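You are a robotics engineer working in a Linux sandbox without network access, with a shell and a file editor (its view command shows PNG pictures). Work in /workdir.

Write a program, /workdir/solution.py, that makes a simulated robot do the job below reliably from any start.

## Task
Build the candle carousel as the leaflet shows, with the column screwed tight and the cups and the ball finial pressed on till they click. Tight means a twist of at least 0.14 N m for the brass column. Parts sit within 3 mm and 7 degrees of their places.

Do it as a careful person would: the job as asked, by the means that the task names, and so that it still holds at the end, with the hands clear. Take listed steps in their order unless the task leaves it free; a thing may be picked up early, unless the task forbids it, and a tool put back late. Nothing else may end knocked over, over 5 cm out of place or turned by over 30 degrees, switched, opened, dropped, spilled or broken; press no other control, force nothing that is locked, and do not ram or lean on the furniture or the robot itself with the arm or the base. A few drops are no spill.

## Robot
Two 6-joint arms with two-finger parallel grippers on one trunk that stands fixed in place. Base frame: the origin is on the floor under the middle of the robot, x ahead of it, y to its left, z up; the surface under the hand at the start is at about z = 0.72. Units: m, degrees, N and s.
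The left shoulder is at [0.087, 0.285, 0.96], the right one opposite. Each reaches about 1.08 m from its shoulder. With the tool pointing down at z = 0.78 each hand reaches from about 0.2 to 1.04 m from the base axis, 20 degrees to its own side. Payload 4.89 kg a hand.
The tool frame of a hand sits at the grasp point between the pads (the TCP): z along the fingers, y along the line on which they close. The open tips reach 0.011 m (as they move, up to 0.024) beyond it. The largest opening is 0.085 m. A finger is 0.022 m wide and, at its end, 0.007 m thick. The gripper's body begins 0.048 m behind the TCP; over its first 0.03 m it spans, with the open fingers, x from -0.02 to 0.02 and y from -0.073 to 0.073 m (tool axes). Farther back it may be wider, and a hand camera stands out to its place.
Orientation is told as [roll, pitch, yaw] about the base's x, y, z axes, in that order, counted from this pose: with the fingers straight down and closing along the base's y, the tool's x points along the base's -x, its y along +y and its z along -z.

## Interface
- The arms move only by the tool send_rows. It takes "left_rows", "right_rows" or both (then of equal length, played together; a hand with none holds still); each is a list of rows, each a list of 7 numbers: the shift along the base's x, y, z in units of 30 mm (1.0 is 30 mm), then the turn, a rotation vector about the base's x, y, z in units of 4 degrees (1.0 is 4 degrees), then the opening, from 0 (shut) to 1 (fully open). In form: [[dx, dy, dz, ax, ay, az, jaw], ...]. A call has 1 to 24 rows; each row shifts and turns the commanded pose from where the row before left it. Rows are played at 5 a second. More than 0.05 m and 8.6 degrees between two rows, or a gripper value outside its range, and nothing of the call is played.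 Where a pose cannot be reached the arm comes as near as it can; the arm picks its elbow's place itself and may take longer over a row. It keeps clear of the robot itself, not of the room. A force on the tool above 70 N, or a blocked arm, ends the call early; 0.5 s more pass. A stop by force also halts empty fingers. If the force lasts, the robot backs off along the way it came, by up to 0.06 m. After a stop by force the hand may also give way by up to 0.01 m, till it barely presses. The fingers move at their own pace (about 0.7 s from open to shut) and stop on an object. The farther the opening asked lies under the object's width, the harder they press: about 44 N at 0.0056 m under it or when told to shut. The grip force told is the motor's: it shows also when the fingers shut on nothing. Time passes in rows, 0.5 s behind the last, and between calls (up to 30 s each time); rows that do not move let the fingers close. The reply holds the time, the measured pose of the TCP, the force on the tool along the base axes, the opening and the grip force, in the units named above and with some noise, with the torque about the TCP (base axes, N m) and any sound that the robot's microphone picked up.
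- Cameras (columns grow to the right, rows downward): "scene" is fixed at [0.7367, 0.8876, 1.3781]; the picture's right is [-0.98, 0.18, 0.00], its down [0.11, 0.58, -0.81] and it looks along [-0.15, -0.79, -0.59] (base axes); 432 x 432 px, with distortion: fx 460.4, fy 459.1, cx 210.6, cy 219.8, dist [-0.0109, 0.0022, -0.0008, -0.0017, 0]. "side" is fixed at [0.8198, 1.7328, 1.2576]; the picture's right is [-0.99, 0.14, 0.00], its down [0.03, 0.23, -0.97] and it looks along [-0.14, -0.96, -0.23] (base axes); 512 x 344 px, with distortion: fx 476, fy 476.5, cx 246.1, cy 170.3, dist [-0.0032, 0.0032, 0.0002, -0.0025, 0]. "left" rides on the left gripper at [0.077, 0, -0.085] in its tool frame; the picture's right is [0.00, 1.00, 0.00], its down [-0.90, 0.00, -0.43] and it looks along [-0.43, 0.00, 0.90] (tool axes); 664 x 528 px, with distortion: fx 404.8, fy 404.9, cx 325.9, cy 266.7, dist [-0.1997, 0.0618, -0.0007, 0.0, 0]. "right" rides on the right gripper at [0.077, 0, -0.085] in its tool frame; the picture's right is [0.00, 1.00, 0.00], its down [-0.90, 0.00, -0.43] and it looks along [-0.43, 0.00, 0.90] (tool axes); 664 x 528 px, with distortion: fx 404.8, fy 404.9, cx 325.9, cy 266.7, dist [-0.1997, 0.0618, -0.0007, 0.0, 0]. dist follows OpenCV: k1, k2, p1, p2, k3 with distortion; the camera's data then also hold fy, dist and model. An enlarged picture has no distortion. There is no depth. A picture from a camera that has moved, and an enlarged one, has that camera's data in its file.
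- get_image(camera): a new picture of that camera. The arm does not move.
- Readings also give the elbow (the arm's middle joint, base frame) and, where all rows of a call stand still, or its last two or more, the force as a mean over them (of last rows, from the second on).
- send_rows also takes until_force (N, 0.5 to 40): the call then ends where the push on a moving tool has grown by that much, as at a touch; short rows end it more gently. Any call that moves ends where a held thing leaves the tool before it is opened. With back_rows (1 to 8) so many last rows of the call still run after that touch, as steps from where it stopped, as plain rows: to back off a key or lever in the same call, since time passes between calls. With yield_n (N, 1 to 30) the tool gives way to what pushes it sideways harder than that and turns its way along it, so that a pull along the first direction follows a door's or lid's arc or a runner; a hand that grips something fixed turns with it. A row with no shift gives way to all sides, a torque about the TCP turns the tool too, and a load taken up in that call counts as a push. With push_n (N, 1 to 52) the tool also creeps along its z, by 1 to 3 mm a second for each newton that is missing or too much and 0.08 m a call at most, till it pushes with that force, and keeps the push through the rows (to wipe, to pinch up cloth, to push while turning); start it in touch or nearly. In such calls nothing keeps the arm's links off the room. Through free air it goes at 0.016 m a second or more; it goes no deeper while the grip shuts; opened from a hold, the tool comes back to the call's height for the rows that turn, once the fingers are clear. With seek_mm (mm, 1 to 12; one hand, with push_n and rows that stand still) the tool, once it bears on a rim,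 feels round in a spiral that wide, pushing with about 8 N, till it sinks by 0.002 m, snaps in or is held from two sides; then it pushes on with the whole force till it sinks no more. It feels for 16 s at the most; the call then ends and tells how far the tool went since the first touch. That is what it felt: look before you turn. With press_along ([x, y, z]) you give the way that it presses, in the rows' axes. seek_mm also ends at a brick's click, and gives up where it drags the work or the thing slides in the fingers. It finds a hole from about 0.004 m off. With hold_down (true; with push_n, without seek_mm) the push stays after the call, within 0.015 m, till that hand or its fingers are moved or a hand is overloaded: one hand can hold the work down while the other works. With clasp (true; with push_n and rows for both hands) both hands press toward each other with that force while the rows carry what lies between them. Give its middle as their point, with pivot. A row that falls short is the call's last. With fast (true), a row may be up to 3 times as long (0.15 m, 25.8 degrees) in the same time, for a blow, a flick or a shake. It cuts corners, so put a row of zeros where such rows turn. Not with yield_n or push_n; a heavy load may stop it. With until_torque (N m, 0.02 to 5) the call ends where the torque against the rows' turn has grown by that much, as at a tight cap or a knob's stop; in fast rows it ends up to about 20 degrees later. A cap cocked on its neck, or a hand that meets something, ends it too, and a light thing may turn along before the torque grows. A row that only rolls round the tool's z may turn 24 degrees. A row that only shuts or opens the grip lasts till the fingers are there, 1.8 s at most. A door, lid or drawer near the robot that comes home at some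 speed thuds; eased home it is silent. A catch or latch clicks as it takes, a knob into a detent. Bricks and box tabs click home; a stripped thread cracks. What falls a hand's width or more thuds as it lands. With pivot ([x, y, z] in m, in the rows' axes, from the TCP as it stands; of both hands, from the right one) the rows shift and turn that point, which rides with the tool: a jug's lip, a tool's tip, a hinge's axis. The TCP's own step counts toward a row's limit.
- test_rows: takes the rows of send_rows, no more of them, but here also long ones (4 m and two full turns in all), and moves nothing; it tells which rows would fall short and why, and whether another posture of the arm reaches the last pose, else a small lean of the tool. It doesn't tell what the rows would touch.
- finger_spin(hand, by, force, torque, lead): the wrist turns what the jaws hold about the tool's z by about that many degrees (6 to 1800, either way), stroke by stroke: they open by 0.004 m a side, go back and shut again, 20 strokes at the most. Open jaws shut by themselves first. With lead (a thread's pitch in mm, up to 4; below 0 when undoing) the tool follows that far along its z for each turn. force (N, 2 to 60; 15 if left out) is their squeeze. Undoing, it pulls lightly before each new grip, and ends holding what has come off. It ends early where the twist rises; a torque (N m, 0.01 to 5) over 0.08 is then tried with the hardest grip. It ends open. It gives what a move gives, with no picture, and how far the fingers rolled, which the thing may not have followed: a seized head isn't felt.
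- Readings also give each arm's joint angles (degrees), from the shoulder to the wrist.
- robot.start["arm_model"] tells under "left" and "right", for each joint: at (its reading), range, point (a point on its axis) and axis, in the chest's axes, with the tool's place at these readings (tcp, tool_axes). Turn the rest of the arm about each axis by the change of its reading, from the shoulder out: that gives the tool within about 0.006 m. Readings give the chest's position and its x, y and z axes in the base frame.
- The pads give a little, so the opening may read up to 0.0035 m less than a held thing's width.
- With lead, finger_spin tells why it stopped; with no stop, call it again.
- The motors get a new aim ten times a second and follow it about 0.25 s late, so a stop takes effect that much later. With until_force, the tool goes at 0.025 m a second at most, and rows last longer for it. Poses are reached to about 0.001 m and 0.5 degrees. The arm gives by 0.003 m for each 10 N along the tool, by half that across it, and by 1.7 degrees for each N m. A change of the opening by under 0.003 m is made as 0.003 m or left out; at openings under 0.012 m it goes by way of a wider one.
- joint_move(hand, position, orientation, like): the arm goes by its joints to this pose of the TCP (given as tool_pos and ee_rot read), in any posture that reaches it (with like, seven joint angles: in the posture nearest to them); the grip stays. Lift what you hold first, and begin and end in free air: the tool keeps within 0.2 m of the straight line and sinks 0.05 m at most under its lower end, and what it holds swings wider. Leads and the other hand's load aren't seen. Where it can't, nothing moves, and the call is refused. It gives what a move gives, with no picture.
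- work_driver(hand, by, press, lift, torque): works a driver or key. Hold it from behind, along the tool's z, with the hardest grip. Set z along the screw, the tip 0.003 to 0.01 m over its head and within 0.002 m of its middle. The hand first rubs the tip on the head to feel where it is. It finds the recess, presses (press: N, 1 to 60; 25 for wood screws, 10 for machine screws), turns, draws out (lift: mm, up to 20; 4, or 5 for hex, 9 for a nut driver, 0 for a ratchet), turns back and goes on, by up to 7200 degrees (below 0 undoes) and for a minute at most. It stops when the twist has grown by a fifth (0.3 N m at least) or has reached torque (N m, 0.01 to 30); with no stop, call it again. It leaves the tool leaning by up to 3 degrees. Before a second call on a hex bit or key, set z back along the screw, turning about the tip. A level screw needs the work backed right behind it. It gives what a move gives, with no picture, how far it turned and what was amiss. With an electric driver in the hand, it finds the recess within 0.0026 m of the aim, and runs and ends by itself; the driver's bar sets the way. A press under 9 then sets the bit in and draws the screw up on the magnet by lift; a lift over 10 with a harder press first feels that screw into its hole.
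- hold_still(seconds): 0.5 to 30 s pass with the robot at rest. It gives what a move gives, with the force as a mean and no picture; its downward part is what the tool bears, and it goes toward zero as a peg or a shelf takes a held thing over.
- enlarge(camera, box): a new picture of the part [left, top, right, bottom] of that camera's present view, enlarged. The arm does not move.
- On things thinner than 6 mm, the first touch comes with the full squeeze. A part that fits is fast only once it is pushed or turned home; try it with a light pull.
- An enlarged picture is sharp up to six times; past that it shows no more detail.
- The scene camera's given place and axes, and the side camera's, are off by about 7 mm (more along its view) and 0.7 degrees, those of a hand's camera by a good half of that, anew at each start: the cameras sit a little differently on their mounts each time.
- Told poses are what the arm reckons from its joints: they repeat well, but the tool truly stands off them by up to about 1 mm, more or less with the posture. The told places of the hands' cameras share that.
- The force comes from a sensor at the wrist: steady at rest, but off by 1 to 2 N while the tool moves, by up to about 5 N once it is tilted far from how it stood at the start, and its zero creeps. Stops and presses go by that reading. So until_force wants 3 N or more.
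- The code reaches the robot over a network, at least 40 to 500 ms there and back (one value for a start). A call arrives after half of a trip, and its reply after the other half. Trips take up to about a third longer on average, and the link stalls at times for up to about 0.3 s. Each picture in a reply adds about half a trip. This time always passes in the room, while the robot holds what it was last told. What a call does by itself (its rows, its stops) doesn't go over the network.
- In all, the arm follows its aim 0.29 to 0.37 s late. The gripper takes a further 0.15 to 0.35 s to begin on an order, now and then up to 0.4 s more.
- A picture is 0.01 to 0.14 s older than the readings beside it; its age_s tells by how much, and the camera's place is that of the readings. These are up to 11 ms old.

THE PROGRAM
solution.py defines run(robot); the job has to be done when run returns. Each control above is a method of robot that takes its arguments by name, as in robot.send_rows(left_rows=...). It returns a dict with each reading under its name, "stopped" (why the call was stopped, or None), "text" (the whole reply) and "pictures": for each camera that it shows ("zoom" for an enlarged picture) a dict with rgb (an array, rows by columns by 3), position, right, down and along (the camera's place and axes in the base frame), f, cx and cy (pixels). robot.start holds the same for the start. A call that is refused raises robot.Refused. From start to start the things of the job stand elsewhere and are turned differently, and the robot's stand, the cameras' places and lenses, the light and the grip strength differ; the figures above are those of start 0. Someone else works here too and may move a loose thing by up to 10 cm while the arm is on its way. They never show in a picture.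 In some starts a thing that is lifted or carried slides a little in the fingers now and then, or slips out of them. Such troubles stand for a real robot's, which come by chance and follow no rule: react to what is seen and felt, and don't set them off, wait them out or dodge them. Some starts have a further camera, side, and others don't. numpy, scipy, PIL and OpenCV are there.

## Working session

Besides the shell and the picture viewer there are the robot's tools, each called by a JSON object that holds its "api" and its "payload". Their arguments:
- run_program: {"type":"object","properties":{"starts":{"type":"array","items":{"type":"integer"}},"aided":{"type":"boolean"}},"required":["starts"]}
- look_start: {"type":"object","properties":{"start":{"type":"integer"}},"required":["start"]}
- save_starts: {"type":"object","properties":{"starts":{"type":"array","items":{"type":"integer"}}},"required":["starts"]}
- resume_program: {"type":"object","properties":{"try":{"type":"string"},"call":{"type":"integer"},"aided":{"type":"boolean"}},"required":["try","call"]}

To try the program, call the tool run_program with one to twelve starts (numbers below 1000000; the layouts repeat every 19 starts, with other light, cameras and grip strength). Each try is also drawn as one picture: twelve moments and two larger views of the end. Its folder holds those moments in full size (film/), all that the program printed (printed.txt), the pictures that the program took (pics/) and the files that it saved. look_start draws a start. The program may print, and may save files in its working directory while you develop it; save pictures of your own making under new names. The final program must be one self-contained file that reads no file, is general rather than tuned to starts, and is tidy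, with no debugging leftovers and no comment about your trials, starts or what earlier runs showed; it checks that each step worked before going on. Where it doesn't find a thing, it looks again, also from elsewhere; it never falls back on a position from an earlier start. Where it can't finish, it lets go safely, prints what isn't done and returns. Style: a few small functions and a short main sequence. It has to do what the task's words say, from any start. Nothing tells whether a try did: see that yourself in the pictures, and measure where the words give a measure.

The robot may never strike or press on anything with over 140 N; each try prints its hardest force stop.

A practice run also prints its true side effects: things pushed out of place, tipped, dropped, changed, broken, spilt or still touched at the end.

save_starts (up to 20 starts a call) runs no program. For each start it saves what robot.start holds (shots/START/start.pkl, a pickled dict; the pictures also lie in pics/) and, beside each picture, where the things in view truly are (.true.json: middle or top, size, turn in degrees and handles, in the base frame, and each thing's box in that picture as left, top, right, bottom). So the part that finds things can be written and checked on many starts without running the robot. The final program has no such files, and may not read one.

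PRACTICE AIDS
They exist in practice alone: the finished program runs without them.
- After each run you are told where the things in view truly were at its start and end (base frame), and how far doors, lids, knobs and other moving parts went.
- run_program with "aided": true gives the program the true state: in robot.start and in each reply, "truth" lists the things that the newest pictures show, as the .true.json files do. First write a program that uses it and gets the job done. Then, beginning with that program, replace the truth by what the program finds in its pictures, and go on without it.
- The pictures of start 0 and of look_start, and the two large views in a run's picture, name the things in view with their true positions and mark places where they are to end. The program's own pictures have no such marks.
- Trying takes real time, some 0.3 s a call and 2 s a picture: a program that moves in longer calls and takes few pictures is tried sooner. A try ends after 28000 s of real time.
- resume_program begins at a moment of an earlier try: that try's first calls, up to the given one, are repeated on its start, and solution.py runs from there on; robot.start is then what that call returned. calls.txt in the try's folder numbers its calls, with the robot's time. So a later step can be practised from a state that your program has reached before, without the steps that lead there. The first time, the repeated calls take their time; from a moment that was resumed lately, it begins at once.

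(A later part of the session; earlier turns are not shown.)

{"api": "run_program", "payload": {"starts": [19,2,3,23,24,25,26,27]}}

```text
start 19: the program ran to its end; ended at 1256 s after 493 calls; force stops 0; side effects: none; picture: runs/018_start19/film.png
truly, at the start (base frame, m): carousel base middle [0.65, 0.071, 0.737], turned -134.0 degrees; chime candle middle [0.927, 0.238, 0.771], turned -130.0 degrees; chime candle middle [0.891, 0.196, 0.771], turned -130.0 degrees; chime candle middle [0.855, 0.153, 0.771], turned -130.0 degrees; chime candle middle [0.818, 0.11, 0.771], turned -130.0 degrees; fan hub middle [0.689, 0.253, 0.737], turned -55.0 degrees; fan vane middle [0.481, -0.019, 0.752], turned -45.0 degrees; fan vane middle [0.438, -0.063, 0.752], turned -45.0 degrees; fan vane middle [0.394, -0.107, 0.752], turned -45.0 degrees; fan vane middle [0.578, -0.078, 0.731], turned 11.0 degrees; fan vane middle [0.387, -0.206, 0.727], turned 98.0 degrees; fan vane middle [0.473, -0.186, 0.752], turned -45.0 degrees; brass column middle [0.81, 0.33, 0.812], turned -130.0 degrees; candle cup middle [0.918, 0.336, 0.735], turned 137.0 degrees; candle cup middle [0.839, 0.24, 0.743], turned -130.0 degrees; candle cup middle [0.802, 0.198, 0.743], turned -130.0 degrees
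truly, at the end (base frame, m): carousel base middle [0.649, 0.07, 0.737], turned -128.0 degrees; chime candle middle [0.642, 0.126, 0.794], turned -113.0 degrees; chime candle middle [0.592, 0.064, 0.794], turned -158.0 degrees; chime candle middle [0.655, 0.014, 0.794], turned -158.0 degrees; chime candle middle [0.705, 0.076, 0.794], turned -128.0 degrees; fan hub middle [0.649, 0.07, 0.884], turned -83.0 degrees; fan vane middle [0.701, 0.047, 0.895], turned -23.0 degrees; fan vane middle [0.603, 0.036, 0.895], turned -143.0 degrees; fan vane middle [0.641, 0.127, 0.895], turned 97.0 degrees; fan vane middle [0.578, -0.078, 0.731], turned 11.0 degrees; fan vane middle [0.656, 0.013, 0.895], turned -82.0 degrees; fan vane middle [0.695, 0.105, 0.895], turned 37.0 degrees; brass column middle [0.649, 0.07, 0.824], turned -164.0 degrees; candle cup middle [0.593, 0.064, 0.755], turned 142.0 degrees; candle cup middle [0.705, 0.077, 0.755], turned -164.0 degrees; candle cup middle [0.655, 0.014, 0.755], turned 144.0 degrees
t=50.0 #25 Trouble: the left camera's views of the base disagree.
t=100.8 #50 missing {'candle': 2}
t=446.3 #241 Trouble: no loose candle is in sight.
t=804.9 #384 Trouble: there is no way to grip the vane.
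t=876.5 #402 Trouble: there is no way to grip the vane.
t=946.9 #420 Trouble: there is no way to grip the vane.
t=1014.7 #438 Trouble: there is no way to grip the vane.
t=1084.8 #456 Trouble: there is no way to grip the vane.
t=1154.3 #474 Trouble: there is no way to grip the vane.
t=1222.4 #492 Trouble: there is no way to grip the vane.
t=1256.0 #493 Not done: 1 x vane, 1 x finial.

start 2: the program ran to its end; ended at 1208 s after 479 calls; force stops 0; side effects: none; picture: runs/018_start2/film.png
truly, at the start (base frame, m): carousel base middle [0.573, -0.078, 0.737], turned -135.0 degrees; chime candle middle [0.875, 0.099, 0.771], turned -135.0 degrees; chime candle middle [0.836, 0.06, 0.771], turned -135.0 degrees; chime candle middle [0.796, 0.02, 0.771], turned -135.0 degrees; chime candle middle [0.757, -0.02, 0.771], turned -135.0 degrees; fan hub middle [0.466, -0.005, 0.729], turned -130.0 degrees; fan vane middle [0.411, -0.16, 0.752], turned -45.0 degrees; fan vane middle [0.367, -0.204, 0.752], turned -45.0 degrees; fan vane middle [0.323, -0.248, 0.752], turned -45.0 degrees; fan vane middle [0.512, -0.219, 0.731], turned -120.0 degrees; fan vane middle [0.446, -0.283, 0.752], turned -45.0 degrees; fan vane middle [0.355, -0.357, 0.731], turned -179.0 degrees; brass column middle [0.766, 0.2, 0.812], turned -135.0 degrees; candle cup middle [0.83, 0.211, 0.735], turned -88.0 degrees; candle cup middle [0.787, 0.108, 0.743], turned -135.0 degrees; candle cup middle [0.711, 0.114, 0.743], turned -48.0 degrees
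truly, at the end (base frame, m): carousel base middle [0.572, -0.078, 0.737], turned -129.0 degrees; chime candle middle [0.567, -0.021, 0.794], turned -114.0 degrees; chime candle middle [0.516, -0.083, 0.794], turned -173.0 degrees; chime candle middle [0.578, -0.134, 0.794], turned 152.0 degrees; chime candle middle [0.629, -0.072, 0.794], turned -160.0 degrees; fan hub middle [0.573, -0.078, 0.884], turned -129.0 degrees; fan vane middle [0.629, -0.086, 0.895], turned -9.0 degrees; fan vane middle [0.593, -0.131, 0.895], turned -69.0 degrees; fan vane middle [0.552, -0.024, 0.895], turned 111.0 degrees; fan vane middle [0.537, -0.122, 0.895], turned -129.0 degrees; fan vane middle [0.609, -0.033, 0.895], turned 51.0 degrees; fan vane middle [0.516, -0.069, 0.895], turned 171.0 degrees; brass column middle [0.572, -0.078, 0.824], turned -141.0 degrees; candle cup middle [0.516, -0.083, 0.755], turned -158.0 degrees; candle cup middle [0.567, -0.021, 0.755], turned 172.0 degrees; candle cup middle [0.578, -0.134, 0.755], turned -9.0 degrees
t=200.2 #90 Trouble: the fingers missed the cup.
t=740.6 #366 insert vane calls 11
t=744.0 #369 Trouble: there is no way to grip the finial.
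t=819.4 #388 Trouble: there is no way to grip the finial.
t=890.8 #406 Trouble: there is no way to grip the finial.
t=961.1 #424 Trouble: there is no way to grip the finial.
t=1031.6 #442 Trouble: there is no way to grip the finial.
t=1102.4 #460 Trouble: there is no way to grip the finial.
t=1173.8 #478 Trouble: there is no way to grip the finial.
t=1207.9 #479 Not done: 1 x finial.

start 3: the program ran to its end; ended at 903 s after 398 calls; force stops 0; side effects: none; picture: runs/018_start3/film.png
truly, at the start (base frame, m): carousel base middle [0.643, -0.148, 0.737], turned -135.0 degrees; chime candle middle [0.946, 0.028, 0.771], turned -135.0 degrees; chime candle middle [0.907, -0.011, 0.771], turned -135.0 degrees; chime candle middle [0.867, -0.051, 0.771], turned -135.0 degrees; chime candle middle [0.827, -0.091, 0.771], turned -135.0 degrees; fan hub middle [0.842, 0.207, 0.733], turned -35.0 degrees; fan vane middle [0.353, -0.364, 0.727], turned -55.0 degrees; fan vane middle [0.438, -0.275, 0.752], turned -45.0 degrees; fan vane middle [0.394, -0.319, 0.752], turned -45.0 degrees; fan vane middle [0.52, -0.187, 0.729], turned -75.0 degrees; fan vane middle [0.517, -0.354, 0.752], turned -45.0 degrees; fan vane middle [0.45, -0.409, 0.731], turned -141.0 degrees; brass column middle [0.837, 0.129, 0.812], turned -135.0 degrees; candle cup middle [0.926, 0.085, 0.743], turned 12.0 degrees; candle cup middle [0.858, 0.037, 0.743], turned -135.0 degrees; candle cup middle [0.818, -0.002, 0.743], turned -135.0 degrees
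truly, at the end (base frame, m): carousel base middle [0.644, -0.15, 0.737], turned -132.0 degrees; chime candle middle [0.7, -0.147, 0.794], turned 138.0 degrees; chime candle middle [0.647, -0.206, 0.794], turned -72.0 degrees; chime candle middle [0.641, -0.093, 0.794], turned -162.0 degrees; chime candle middle [0.587, -0.153, 0.794], turned -156.0 degrees; fan hub middle [0.644, -0.15, 0.884], turned -90.0 degrees; fan vane middle [0.644, -0.092, 0.895], turned 89.0 degrees; fan vane middle [0.693, -0.12, 0.895], turned 30.0 degrees; fan vane middle [0.694, -0.178, 0.895], turned -30.0 degrees; fan vane middle [0.643, -0.207, 0.895], turned -90.0 degrees; fan vane middle [0.594, -0.178, 0.895], turned -150.0 degrees; fan vane middle [0.594, -0.121, 0.895], turned 150.0 degrees; brass column middle [0.644, -0.15, 0.824], turned -139.0 degrees; candle cup middle [0.587, -0.153, 0.755], turned -29.0 degrees; candle cup middle [0.647, -0.206, 0.755], turned 156.0 degrees; candle cup middle [0.64, -0.093, 0.755], turned -150.0 degrees
t=903.2 #398 The carousel is built.

start 23: the program ran to its end; ended at 1410 s after 531 calls; force stops 0; side effects: none; picture: runs/018_start23/film.png
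truly, at the start (base frame, m): carousel base middle [0.681, 0.132, 0.737], turned -137.0 degrees; chime candle middle [0.981, 0.276, 0.771], turned -135.0 degrees; chime candle middle [0.942, 0.236, 0.771], turned -135.0 degrees; chime candle middle [0.902, 0.197, 0.771], turned -135.0 degrees; chime candle middle [0.863, 0.157, 0.771], turned -135.0 degrees; fan hub middle [1.01, 0.416, 0.729], turned -57.0 degrees; fan vane middle [0.553, 0.036, 0.731], turned -167.0 degrees; fan vane middle [0.473, -0.028, 0.752], turned -45.0 degrees; fan vane middle [0.429, -0.071, 0.752], turned -45.0 degrees; fan vane middle [0.624, -0.056, 0.731], turned -154.0 degrees; fan vane middle [0.364, -0.111, 0.727], turned 145.0 degrees; fan vane middle [0.454, -0.194, 0.731], turned -136.0 degrees; brass column middle [0.872, 0.377, 0.812], turned -135.0 degrees; candle cup middle [0.933, 0.325, 0.743], turned -135.0 degrees; candle cup middle [0.893, 0.285, 0.743], turned -135.0 degrees; candle cup middle [0.853, 0.245, 0.743], turned -135.0 degrees
truly, at the end (base frame, m): carousel base middle [0.681, 0.132, 0.737], turned -132.0 degrees; chime candle middle [0.677, 0.188, 0.794], turned -162.0 degrees; chime candle middle [0.624, 0.129, 0.794], turned -176.0 degrees; chime candle middle [0.684, 0.075, 0.794], turned -162.0 degrees; chime candle middle [0.737, 0.136, 0.794], turned -116.0 degrees; fan hub middle [0.681, 0.132, 0.884], turned -21.0 degrees; fan vane middle [0.636, 0.096, 0.895], turned -141.0 degrees; fan vane middle [0.734, 0.112, 0.895], turned -21.0 degrees; fan vane middle [0.434, -0.03, 0.757], turned 24.0 degrees; fan vane middle [0.726, 0.167, 0.895], turned 37.0 degrees; fan vane middle [0.69, 0.075, 0.895], turned -81.0 degrees; fan vane middle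 [0.672, 0.188, 0.895], turned 99.0 degrees; brass column middle [0.681, 0.132, 0.824], turned -150.0 degrees; candle cup middle [0.624, 0.129, 0.755], turned -116.0 degrees; candle cup middle [0.677, 0.188, 0.755], turned -177.0 degrees; candle cup middle [0.737, 0.135, 0.755], turned -137.0 degrees
t=251.6 #119 heard {'heard': 'thud'}
t=251.6 #119 Trouble: the left arm was stopped on its way: stopped in row 6 (left hand): the held thing left the tool; the commanded pose is now the measured one.
t=496.4 #247 Trouble: there is no way to grip the candle.
t=748.0 #343 Trouble: the left arm was stopped on its way: stopped in row 5 (left hand): the held thing left the tool; the commanded pose is now the measured one.
t=789.5 #361 missing {'vane': 1}
t=882.8 #391 Trouble: there is no way to grip the vane.
t=936.6 #410 missing {'vane': 1}
t=1000.8 #426 Trouble: no loose vane is in sight.
t=1034.3 #442 Trouble: there is no way to grip the vane.
t=1103.4 #460 missing {'vane': 1}
t=1103.4 #460 Trouble: no loose vane is in sight.
t=1174.0 #478 missing {'vane': 1}
t=1174.0 #478 Trouble: no loose vane is in sight.
t=1244.5 #496 missing {'vane': 1}
t=1244.5 #496 Trouble: no loose vane is in sight.
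t=1305.5 #512 missing {'vane': 1}
t=1305.5 #512 Trouble: no loose vane is in sight.
t=1376.8 #530 missing {'vane': 1}
t=1376.8 #530 Trouble: no loose vane is in sight.
t=1410.4 #531 Not done: 1 x vane, 1 x finial.

start 24: the program ran to its end; ended at 1016 s after 327 calls; force stops 0; side effects: spin cup2 on the floor; picture: runs/018_start24/film.png
truly, at the start (base frame, m): carousel base middle [0.686, -0.096, 0.737], turned -141.0 degrees; chime candle middle [0.981, 0.064, 0.771], turned -135.0 degrees; chime candle middle [0.942, 0.024, 0.771], turned -135.0 degrees; chime candle middle [0.902, -0.016, 0.771], turned -135.0 degrees; chime candle middle [0.863, -0.055, 0.771], turned -135.0 degrees; fan hub middle [0.717, 0.098, 0.734], turned -51.0 degrees; fan vane middle [0.517, -0.196, 0.752], turned -45.0 degrees; fan vane middle [0.473, -0.24, 0.752], turned -45.0 degrees; fan vane middle [0.429, -0.284, 0.752], turned -45.0 degrees; fan vane middle [0.596, -0.275, 0.752], turned -45.0 degrees; fan vane middle [0.512, -0.37, 0.731], turned 53.0 degrees; fan vane middle [0.371, -0.344, 0.727], turned -59.0 degrees; brass column middle [0.872, 0.165, 0.812], turned -135.0 degrees; candle cup middle [0.949, 0.105, 0.743], turned -111.0 degrees; candle cup middle [0.893, 0.073, 0.743], turned -135.0 degrees; candle cup middle [0.817, 0.07, 0.743], turned 105.0 degrees
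truly, at the end (base frame, m): carousel base middle [0.687, -0.096, 0.737], turned -137.0 degrees; chime candle middle [0.982, 0.064, 0.771], turned -135.0 degrees; chime candle middle [0.942, 0.024, 0.771], turned -135.0 degrees; chime candle middle [0.902, -0.016, 0.771], turned -135.0 degrees; chime candle middle [0.863, -0.055, 0.771], turned -135.0 degrees; fan hub middle [0.717, 0.098, 0.734], turned -51.0 degrees; fan vane middle [0.517, -0.196, 0.752], turned -45.0 degrees; fan vane middle [0.473, -0.24, 0.752], turned -45.0 degrees; fan vane middle [0.429, -0.284, 0.752], turned -45.0 degrees; fan vane middle [0.596, -0.275, 0.752], turned -45.0 degrees; fan vane middle [0.512, -0.37, 0.731], turned 53.0 degrees; fan vane middle [0.371, -0.344, 0.727], turned -59.0 degrees; brass column middle [0.687, -0.096, 0.824], turned -145.0 degrees; candle cup middle [0.688, -0.039, 0.755], turned -114.0 degrees; candle cup middle [0.685, -0.152, 0.755], turned -136.0 degrees; candle cup middle [0.138, 1.04, 0.015], turned 56.0 degrees
t=239.2 #97 heard {'heard': 'thud'}
t=239.2 #97 Trouble: the left arm was stopped on its way: stopped in row 9 (left hand): the held thing left the tool; the commanded pose is now the measured one.
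t=240.9 #98 heard {'heard': 'thud, thud, thud'}
t=283.9 #115 missing {'cup': 1}
t=437.5 #177 Trouble: the left arm was stopped on its way: stopped in row 3 (left hand): the held thing left the tool; the commanded pose is now the measured one.
t=479.4 #194 missing {'cup': 1}
t=561.7 #220 Trouble: no loose cup is in sight.
t=608.1 #238 missing {'cup': 1}
t=608.1 #238 Trouble: no loose cup is in sight.
t=684.5 #256 missing {'cup': 1}
t=684.5 #256 Trouble: no loose cup is in sight.
t=751.9 #273 missing {'cup': 1}
t=751.9 #273 Trouble: no loose cup is in sight.
t=825.3 #290 missing {'cup': 1}
t=825.3 #290 Trouble: no loose cup is in sight.
t=902.8 #308 missing {'cup': 1}
t=902.8 #308 Trouble: no loose cup is in sight.
t=980.4 #326 missing {'cup': 1}
t=980.4 #326 Trouble: no loose cup is in sight.
t=1015.6 #327 Not done: 1 x cup, 4 x candle, 1 x hub, 6 x vane, 1 x finial.

start 25: the program ran to its end; ended at 701 s after 384 calls; force stops 0; side effects: none; picture: runs/018_start25/film.png
truly, at the start (base frame, m): carousel base middle [0.622, -0.084, 0.737], turned -129.0 degrees; chime candle middle [0.946, 0.099, 0.771], turned -135.0 degrees; chime candle middle [0.907, 0.059, 0.771], turned -135.0 degrees; chime candle middle [0.867, 0.02, 0.771], turned -135.0 degrees; chime candle middle [0.827, -0.02, 0.771], turned -135.0 degrees; fan hub middle [0.687, 0.046, 0.733], turned 39.0 degrees; fan vane middle [0.481, -0.16, 0.752], turned -45.0 degrees; fan vane middle [0.438, -0.204, 0.752], turned -45.0 degrees; fan vane middle [0.394, -0.248, 0.752], turned -45.0 degrees; fan vane middle [0.561, -0.24, 0.752], turned -45.0 degrees; fan vane middle [0.517, -0.284, 0.752], turned -45.0 degrees; fan vane middle [0.473, -0.327, 0.752], turned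 -45.0 degrees; brass column middle [0.837, 0.2, 0.812], turned -135.0 degrees; candle cup middle [0.897, 0.148, 0.743], turned -135.0 degrees; candle cup middle [0.858, 0.108, 0.743], turned -135.0 degrees; candle cup middle [0.792, 0.133, 0.743], turned -17.0 degrees
truly, at the end (base frame, m): carousel base middle [0.623, -0.085, 0.737], turned -126.0 degrees; chime candle middle [0.632, -0.141, 0.794], turned -67.0 degrees; chime candle middle [0.614, -0.029, 0.794], turned 174.0 degrees; chime candle middle [0.567, -0.094, 0.794], turned -111.0 degrees; chime candle middle [0.679, -0.077, 0.794], turned 174.0 degrees; fan hub middle [0.623, -0.085, 0.884], turned 40.0 degrees; fan vane middle [0.578, -0.122, 0.895], turned -140.0 degrees; fan vane middle [0.632, -0.142, 0.895], turned -80.0 degrees; fan vane middle [0.667, -0.049, 0.895], turned 40.0 degrees; fan vane middle [0.677, -0.105, 0.895], turned -20.0 degrees; fan vane middle [0.613, -0.029, 0.895], turned 100.0 degrees; fan vane middle [0.569, -0.065, 0.895], turned 160.0 degrees; brass column middle [0.623, -0.085, 0.824], turned -170.0 degrees; candle cup middle [0.679, -0.076, 0.755], turned -171.0 degrees; candle cup middle [0.632, -0.141, 0.755], turned 144.0 degrees; candle cup middle [0.614, -0.029, 0.755], turned -26.0 degrees
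t=701.0 #384 The carousel is built.

start 26: the program ran to its end; ended at 109 s after 47 calls; force stops 0; side effects: none; picture: runs/018_start26/film.png
truly, at the start (base frame, m): carousel base middle [0.54, -0.034, 0.737], turned -137.0 degrees; chime candle middle [0.84, 0.135, 0.771], turned -135.0 degrees; chime candle middle [0.8, 0.095, 0.771], turned -135.0 degrees; chime candle middle [0.761, 0.055, 0.771], turned -135.0 degrees; chime candle middle [0.721, 0.016, 0.771], turned -135.0 degrees; fan hub middle [0.759, 0.337, 0.729], turned 102.0 degrees; fan vane middle [0.272, -0.323, 0.727], turned -31.0 degrees; fan vane middle [0.332, -0.169, 0.752], turned -45.0 degrees; fan vane middle [0.288, -0.213, 0.752], turned -45.0 degrees; fan vane middle [0.455, -0.204, 0.752], turned -45.0 degrees; fan vane middle [0.411, -0.248, 0.752], turned -45.0 degrees; fan vane middle [0.367, -0.292, 0.752], turned -45.0 degrees; brass column middle [0.73, 0.236, 0.812], turned -135.0 degrees; candle cup middle [0.828, 0.188, 0.743], turned 152.0 degrees; candle cup middle [0.752, 0.144, 0.743], turned -135.0 degrees; candle cup middle [0.699, 0.093, 0.743], turned 26.0 degrees
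truly, at the end (base frame, m): carousel base middle [0.54, -0.034, 0.737], turned -137.0 degrees; chime candle middle [0.84, 0.135, 0.771], turned -135.0 degrees; chime candle middle [0.8, 0.095, 0.771], turned -135.0 degrees; chime candle middle [0.761, 0.055, 0.771], turned -135.0 degrees; chime candle middle [0.721, 0.016, 0.771], turned -135.0 degrees; fan hub middle [0.759, 0.337, 0.729], turned 102.0 degrees; fan vane middle [0.272, -0.323, 0.727], turned -31.0 degrees; fan vane middle [0.332, -0.169, 0.752], turned -45.0 degrees; fan vane middle [0.288, -0.213, 0.752], turned -45.0 degrees; fan vane middle [0.455, -0.204, 0.752], turned -45.0 degrees; fan vane middle [0.411, -0.248, 0.752], turned -45.0 degrees; fan vane middle [0.367, -0.292, 0.752], turned -45.0 degrees; brass column middle [0.73, 0.236, 0.812], turned -135.0 degrees; candle cup middle [0.828, 0.188, 0.743], turned 152.0 degrees; candle cup middle [0.752, 0.144, 0.743], turned -135.0 degrees; candle cup middle [0.699, 0.093, 0.743], turned 26.0 degrees
t=38.6 #18 Trouble: the base is not in sight.
t=62.3 #29 Trouble: the base is not in sight.
t=103.8 #46 Trouble: the base is not in sight.
t=109.2 #47 Not done: 1 x column, 4 x cup, 4 x candle, 1 x hub, 6 x vane, 1 x finial.

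start 27: the program ran to its end; ended at 738 s after 395 calls; force stops 0; side effects: none; picture: runs/018_start27/film.png
truly, at the start (base frame, m): carousel base middle [0.669, -0.101, 0.737], turned -136.0 degrees; chime candle middle [0.975, 0.056, 0.771], turned -133.0 degrees; chime candle middle [0.937, 0.015, 0.771], turned -133.0 degrees; chime candle middle [0.899, -0.027, 0.771], turned -133.0 degrees; chime candle middle [0.861, -0.068, 0.771], turned -133.0 degrees; fan hub middle [0.912, 0.231, 0.729], turned 80.0 degrees; fan vane middle [0.517, -0.196, 0.752], turned -45.0 degrees; fan vane middle [0.473, -0.24, 0.752], turned -45.0 degrees; fan vane middle [0.429, -0.283, 0.752], turned -45.0 degrees; fan vane middle [0.596, -0.275, 0.752], turned -45.0 degrees; fan vane middle [0.371, -0.379, 0.727], turned -19.0 degrees; fan vane middle [0.55, -0.34, 0.735], turned -130.0 degrees; brass column middle [0.862, 0.152, 0.812], turned -133.0 degrees; candle cup middle [0.993, 0.124, 0.735], turned 113.0 degrees; candle cup middle [0.886, 0.061, 0.743], turned -133.0 degrees; candle cup middle [0.848, 0.02, 0.743], turned -133.0 degrees
truly, at the end (base frame, m): carousel base middle [0.669, -0.1, 0.737], turned -137.0 degrees; chime candle middle [0.726, -0.102, 0.794], turned 116.0 degrees; chime candle middle [0.667, -0.157, 0.794], turned -78.0 degrees; chime candle middle [0.672, -0.043, 0.794], turned 177.0 degrees; chime candle middle [0.612, -0.098, 0.794], turned -123.0 degrees; fan hub middle [0.669, -0.1, 0.884], turned 46.0 degrees; fan vane middle [0.629, -0.141, 0.895], turned -134.0 degrees; fan vane middle [0.654, -0.045, 0.895], turned 106.0 degrees; fan vane middle [0.685, -0.155, 0.895], turned -75.0 degrees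; fan vane middle [0.725, -0.114, 0.895], turned -15.0 degrees; fan vane middle [0.709, -0.059, 0.895], turned 45.0 degrees; fan vane middle [0.614, -0.086, 0.895], turned 166.0 degrees; brass column middle [0.669, -0.1, 0.824], turned -139.0 degrees; candle cup middle [0.613, -0.098, 0.755], turned 142.0 degrees; candle cup middle [0.726, -0.103, 0.755], turned -179.0 degrees; candle cup middle [0.667, -0.157, 0.755], turned 180.0 degrees
t=737.5 #395 The carousel is built.
```

```bash
cd /workdir && wc -l src/* && cat build.sh && ls runs | tail -30 && cat src/a_geometry.py src/b_parts.py
```

```text
  155 src/a_geometry.py
  128 src/b_parts.py
  314 src/c_vision.py
  278 src/d_arm.py
  264 src/e_bench.py
  420 src/f_steps.py
 1559 total
#!/bin/bash
# build.sh            -> final program
# build.sh dev [stop-kind] [state file]  -> with development hooks
cd /workdir; cat src/*.py > solution.py
if [ "$1" = dev ]; then
  python - "$2" "$3" >> solution.py <<'P'
import sys
print("\n_STOP = %r\n_RESUME = %r" % (sys.argv[1], open(sys.argv[2],'rb').read() if sys.argv[2] else None))
P
  cat dev/debug.py >> solution.py
fi
python -c "import ast;ast.parse(open('solution.py').read())" && wc -l solution.py
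005_start15
005_start16
005_start17
005_start18
006_start0
007_start1
008_start1
009_start1
010_start1
011_start1
012_start1
013_start1
014_start1
014_start2
014_start3
015_start1
015_start2
015_start3
016_start1
016_start2
016_start3
017_start1
018_start19
018_start2
018_start23
018_start24
018_start25
018_start26
018_start27
018_start3
"""Builds the candle carousel: column, cups, candles, hub, vanes and finial, in the leaflet's order.

Every part is found by fitting its known shape to the edges in the hand cameras' pictures. Grips and
ways are planned against a model of the arms and the bench. Units are metres, degrees and newtons.
"""
import itertools
from collections import namedtuple
from contextlib import suppress
from functools import cache, cached_property, partial

import cv2
import numpy as np
from numpy.linalg import inv, norm
from scipy.linalg import block_diag
from scipy.spatial import ConvexHull, cKDTree
from scipy.spatial.transform import Rotation

MM = 0.001
X, Y, Z = np.eye(3)
HANDS = ("left", "right")
TABLE = 0.72


class Trouble(Exception):
    """A step did not work out."""


# ---------------------------------------------------------------- poses (4 x 4 matrices)

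def pose(place=(0, 0, 0), axes=np.eye(3)):
    out = np.eye(4)
    out[:3, :3], out[:3, 3] = axes, place
    return out


def turn(axis, degrees):
    return pose(axes=cv2.Rodrigues(np.radians(degrees) * np.asarray(axis, float))[0])


def shift(x=0, y=0, z=0):
    """The pose of a shift given in millimetres."""
    return pose(np.array([x, y, z]) * MM)


def moved(frame, points):
    return np.asarray(points) @ frame[:3, :3].T + frame[:3, 3]


def unit(vector):
    return vector / np.maximum(norm(vector, axis=-1, keepdims=True), 1e-12)


def angle(a, b):
    return np.degrees(np.arccos(np.clip(unit(a) @ unit(b), -1, 1)))


def heading(vector):
    return np.degrees(np.arctan2(vector[1], vector[0]))


def step_between(a, b):
    """The shift and the rotation vector (radians) that lead from pose a to pose b."""
    return np.r_[b[:3, 3] - a[:3, 3], Rotation.from_matrix(b[:3, :3] @ a[:3, :3].T).as_rotvec()]


def stepped(frame, step):
    return pose(frame[:3, 3] + step[:3], cv2.Rodrigues(np.asarray(step[3:], float))[0] @ frame[:3, :3])


def grid(*axes):
    return np.stack(np.meshgrid(*axes, indexing="ij"), -1).reshape(-1, len(axes))


# ---------------------------------------------------------------- shapes

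def turned(profile, sides=36, at=(0, 0, 0)):
    """The mesh of a solid of revolution; the profile lists (radius, height) in mm from below."""
    around = np.arange(sides) * 2 * np.pi / sides
    points = [(r * np.cos(a), r * np.sin(a), z) for r, z in profile for a in around]
    faces = []
    for ring, k in itertools.product(range(len(profile) - 1), range(sides)):
        a, b = ring * sides + k, ring * sides + (k + 1) % sides
        faces += [(a, b, b + sides)] * int(profile[ring][0] > 0)
        faces += [(a, b + sides, a + sides)] * int(profile[ring + 1][0] > 0)
    return (np.array(points) + at) * MM, np.array(faces)


def convex(corners):
    """The mesh of the convex solid with these corners (mm)."""
    points = np.array(corners, float) * MM
    hull = ConvexHull(points)
    a, b, c = points[hull.simplices].transpose(1, 0, 2)
    outward = (np.cross(b - a, c - a) * hull.equations[:, :3]).sum(1) > 0
    return points, np.where(outward[:, None], hull.simplices, hull.simplices[:, ::-1])


def block(x, y, z):
    return convex(grid(x, y, z))


def loop(corners):
    """The lines that join these corners all round."""
    return list(zip(corners, np.roll(corners, -1, axis=0)))


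class Shape:
    """A mesh that tells which of its edges a camera sees. Marks are further lines on its faces."""

    def __init__(self, meshes, marks=()):
        firsts = np.cumsum([0] + [len(points) for points, _ in meshes])
        self.points = np.vstack([points for points, _ in meshes])
        self.faces = np.vstack([faces + first for (_, faces), first in zip(meshes, firsts)])
        a, b, c = self.points[self.faces].transpose(1, 0, 2)
        self.normals = unit(np.cross(b - a, c - a) / MM ** 2)
        self.levels = (self.normals * a).sum(1)
        owner = {(f[k], f[(k + 1) % 3]): n for n, f in enumerate(self.faces.tolist()) for k in range(3)}
        edges = np.array([(*e, n, owner[e[::-1]]) for e, n in owner.items() if e[0] < e[1] and e[::-1] in owner])
        bend = (self.normals[edges[:, 2]] * self.normals[edges[:, 3]]).sum(1)
        edges, bend = edges[bend < 0.9999], bend[bend < 0.9999]
        self.ends, self.sides, self.sharp = self.points[edges[:, :2]], edges[:, 2:], bend < 0.87
        self.marks = np.reshape(marks, (-1, 2, 3)) * MM
        self.middle = (self.points.min(0) + self.points.max(0)) / 2
        self.radius = norm(self.points - self.middle, axis=1).max()

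    def surface(self, spacing):
        """Points all over the shape, about so far apart, by preference on its edges."""
        count = int(2 * self.radius / spacing) + 2
        shares = grid(*[np.linspace(0, 1, count)] * 2)
        shares = np.column_stack([shares, 1 - shares.sum(1)])[shares.sum(1) <= 1]
        on_edges = np.linspace(self.ends[self.sharp, 0], self.ends[self.sharp, 1], 2 * count)
        points = np.vstack([self.points, *on_edges, *(shares @ self.points[self.faces])])
        return points[np.unique(np.round(points / spacing) @ (1, 1e3, 1e6), return_index=True)[1]]

    def hides(self, eye, points):
        """Which of the points lie behind the shape, seen from the eye."""
        front = self.normals @ eye > self.levels
        a, b, c = (self.points[self.faces[front]] - eye).transpose(1, 0, 2)
        rays = points - eye
        hit = (points @ self.normals[front].T < self.levels[front] - 0.02 * MM)
        for first, second in ((a, b), (b, c), (c, a)):
            hit &= rays @ np.cross(first, second).T <= 0
        return hit.any(1)

    def edges(self, eye, spacing):
        """Points on the edges that show from the eye, and the edges' directions."""
        facing = (self.normals @ eye > self.levels)[self.sides]
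        ends = np.vstack([self.ends[(facing[:, 0] != facing[:, 1]) | (self.sharp & facing[:, 0])], self.marks])
        along = ends[:, 1] - ends[:, 0]
        seen_length = norm(np.cross(along, unit(ends[:, 0] - eye)), axis=1)
        reach = np.cumsum(seen_length)
        at = np.arange(spacing / 2, reach[-1], spacing)
        index = np.searchsorted(reach, at)
        points = ends[index, 1] - along[index] * ((reach[index] - at) / seen_length[index])[:, None]
        free = ~self.hides(eye, points)
        return points[free], unit(along[index][free])


# ---------------------------------------------------------------- the things on the bench

class Kind:
    """A sort of thing: its shape and colour, the poses in which it rests, and after how many degrees
    about its axis it looks the same (0 if it is round). The spot is a point that shows its colour."""

    def __init__(self, name, shape, colour=None, repeat=0, rests=((0, 0),), spot=None):
        self.name, self.shape, self.colour, self.repeat = name, shape, colour, repeat
        self.spot = shape.middle if spot is None else np.array(spot) * MM
        self.height, self.rests = shape.points[:, 2].max() / MM, []
        for pitch, roll in rests:
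            rest = turn(Y, pitch) @ turn(X, roll)
            self.rests.append(pose([*-moved(rest, self.spot)[:2], -moved(rest, shape.points)[:, 2].min()]) @ rest)

    @cached_property
    def cloud(self):
        return self.shape.surface(np.clip(self.shape.radius / 25, 3 * MM, 12 * MM))


class Thing:
    """A thing and where it is. Once it sits on a host, it moves with that.
    The doubt tells by how many mm its height may be off."""

    def __init__(self, kind, seat, host=None):
        self.kind, self.seat, self.host, self.doubt, self.fast = kind, seat, host, 0.3, False

    @property
    def place(self):
        return self.host.place @ self.seat if self.host else self.seat

    @place.setter
    def place(self, place):
        self.seat = inv(self.host.place) @ place if self.host else place

    @property
    def spot(self):
        return moved(self.place, self.kind.spot)

    @property
    def cloud(self):
        return moved(self.place, self.kind.cloud)

    @property
    def corners(self):
        return moved(self.place, self.kind.shape.points)


def vane_shape():
    pitch = turn(X, 30)

    def rib(x, half_width):
        return list(moved(pitch, grid([x], [-half_width, half_width], [-0.93, 0.93])) + (0, 0, 6.67))

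    blade = rib(42, 12) + rib(80, 23.1) + rib(88.2, 21) + rib(93.2, 14.8) + rib(95.1, 5.5)
    return Shape([block((0, 12), (-1, 1), (-12.6, 0)), block((0, 36), (-1, 1), (0, 12.7)),
                  convex(list(grid([36], (-1, 1), (0, 12.7))) + rib(42, 12)), convex(blade)],
                 [grid([0], (-0.7, 0.7), [z]) for z in (-12.6, 12.7)] * 10)


def hub_shape():
    slot = [(9.3, -2.08, 18), (21.6, -2.08, 18), (21.6, 2.08, 18), (9.3, 2.08, 18)]
    marks = [line for k in range(6) for line in loop(moved(turn(Z, 60 * k), slot))]
    return Shape([turned([(2.75, 18), (2.75, 0), (23.8, 0), (25, 1.2), (25, 16.8), (23.8, 18), (2.75, 18)], 48)],
                 marks)


def base_shape(on_pegs):
    return Shape([turned([(0, 0), (78, 0), (81.6, 4.4), (82, 5.4), (82, 14.4), (81.6, 15.4), (78, 20), (0, 20)], 72),
                  turned([(0, 20), (3, 20), (3, 33), (2, 34), (0, 34)], 16),
                  *(turned(on_pegs, 16, (*peg, 20)) for peg in PEGS)])


def finial_shape():
    ball = [(11 * np.cos(a), 24 + 11 * np.sin(a)) for a in np.radians(np.arange(-47, 90, 12))]
    return Shape([turned([(0, 10), (2.5, 10), (2.5, 0), (7.5, 0), *ball, (0, 35)])])


PEGS = grid((-40, 40), (-40, 40))
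BASE = Kind("base", base_shape([(0, 0), (2.9, 0), (2.9, 7.9), (1.8, 9), (0, 9)]), "brown", 90)
BASE_WITH_CUPS = Kind("base", base_shape([(0, 13), (17, 13), (17, 14.5), (9.2, 14.5), (9.2, 30), (0, 30)]), "brown", 90,
                      spot=(0, 0, 20))
COLUMN = Kind("column", Shape([turned([
    (0, 0), (13, 0), (13, 16.2), (5, 23.8), (5, 126.5), (9, 131.8), (9, 135), (2.5, 135), (2.5, 165), (0.9, 168),
    (0, 168)])]), "brass", rests=((0, 0), (91.7, 0)), spot=(0, 0, 18))
CUP = Kind("cup", Shape([turned([
    (0, 0), (11, 0), (11, 13), (17, 13), (17, 14.5), (9.2, 14.5), (9.2, 30), (7.7, 30), (6.3, 28.7), (6.3, 15),
    (0, 15)])]), "brass", rests=((0, 0), (65, 0), (116.5, 0), (180, 0)))
CANDLE = Kind("candle", Shape([turned([(0, 0), (6, 0), (6, 62), (1.5, 72), (1.1, 72), (1.1, 78), (0, 78)], 24)]),
              "red", rests=((90, 0), (0, 0)))
HUB = Kind("hub", hub_shape(), "wood", 60, rests=((0, 0), (180, 0), (90, 0)), spot=(0, 0, 18))
VANE = Kind("vane", vane_shape(), "wood", 360, rests=((10.9, -32.5), (-3, 150)), spot=(68, 0, 6.7))
FINIAL = Kind("finial", finial_shape(), "red", rests=((81.7, 0), (0, 0)), spot=(0, 0, 24))
KIT = {COLUMN: 1, CUP: 4, CANDLE: 4, HUB: 1, VANE: 6, FINIAL: 1}

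VANE_TRAY = Kind("vane tray", Shape([
    block((-115, 115), (-96, 96), (0, 8)), block((-111, -91), (-93, 93), (8, 32)), block((3, 23), (-93, 93), (8, 32))]),
    "green")
PARTS_TRAY = Kind("parts tray", Shape([
    block((-108, 108), (-118, 118), (0, 8)), block((76, 102), (-112, 112), (8, 30)),
    block((-66, -62), (-88, -84), (8, 22))]), "green")
LEAFLET = Kind("leaflet", Shape([convex([(x, y, z) for x, z in ((0, 1), (155, 270), (155, 0)) for y in (-211, 211)])]),
               "pale")
RACKS = {VANE_TRAY: (VANE, [shift(x, y, 32) @ turn(Y, 2.8) for x, y in grid((-107, 7), (-62, 0, 62))]),
         PARTS_TRAY: (CANDLE, [shift(89, y, 12) for y in (-84, -28, 28, 84)])}

# Seen from above: rectangles (mm) that have a thing's colour (1) or lack it (below 0), later ones on top.
PLANS = {VANE_TRAY: [(-1, (-145, 145), (-126, 126)), (1, (-115, 115), (-96, 96)),
                     (-2, (-111, -91), (-93, 93)), (-2, (3, 23), (-93, 93))],
         PARTS_TRAY: [(-1, (-138, 138), (-148, 148)), (1, (-108, 108), (-118, 118)), (-1, (80, 102), (-112, 112))],
         LEAFLET: [(-1, (-25, 30), (-245, 245)), (1, (0, 30), (-211, 211))]}

# Where a part goes: on which host, at which poses of it, how deep (mm), and how high it stands till it is made fast.
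SEATS = {COLUMN: (BASE, [shift(z=20)], 14, 5),
         CUP: (BASE, [shift(x, y, 20) for x, y in PEGS], 9, 1.3),
         CANDLE: (CUP, [shift(z=15)], 15, 0),
         HUB: (COLUMN, [shift(z=135)], 33, 0),
         VANE: (HUB, [turn(Z, 60 * k) @ shift(9.45, 0, 18) for k in range(6)], 12.6, 0),
         FINIAL: (COLUMN, [shift(z=155)], 13, 1.6)}

# Where a part is gripped (mm): a point of it, its width there, and how low the pads may reach.
HANDLES = {COLUMN: [((0, 0, 133.4), 18, 112), ((0, 0, 100), 10, 75)],
           CUP: [((0, 0, 28), 18.4, 16)],
           CANDLE: [((0, 0, 56), 12, 36)],
           HUB: [((0, 0, 13), 50, 2)],
           VANE: [((17, 0, 11), 2, 2)],
           FINIAL: [((0, 0, 24), 22, 8)]}
```

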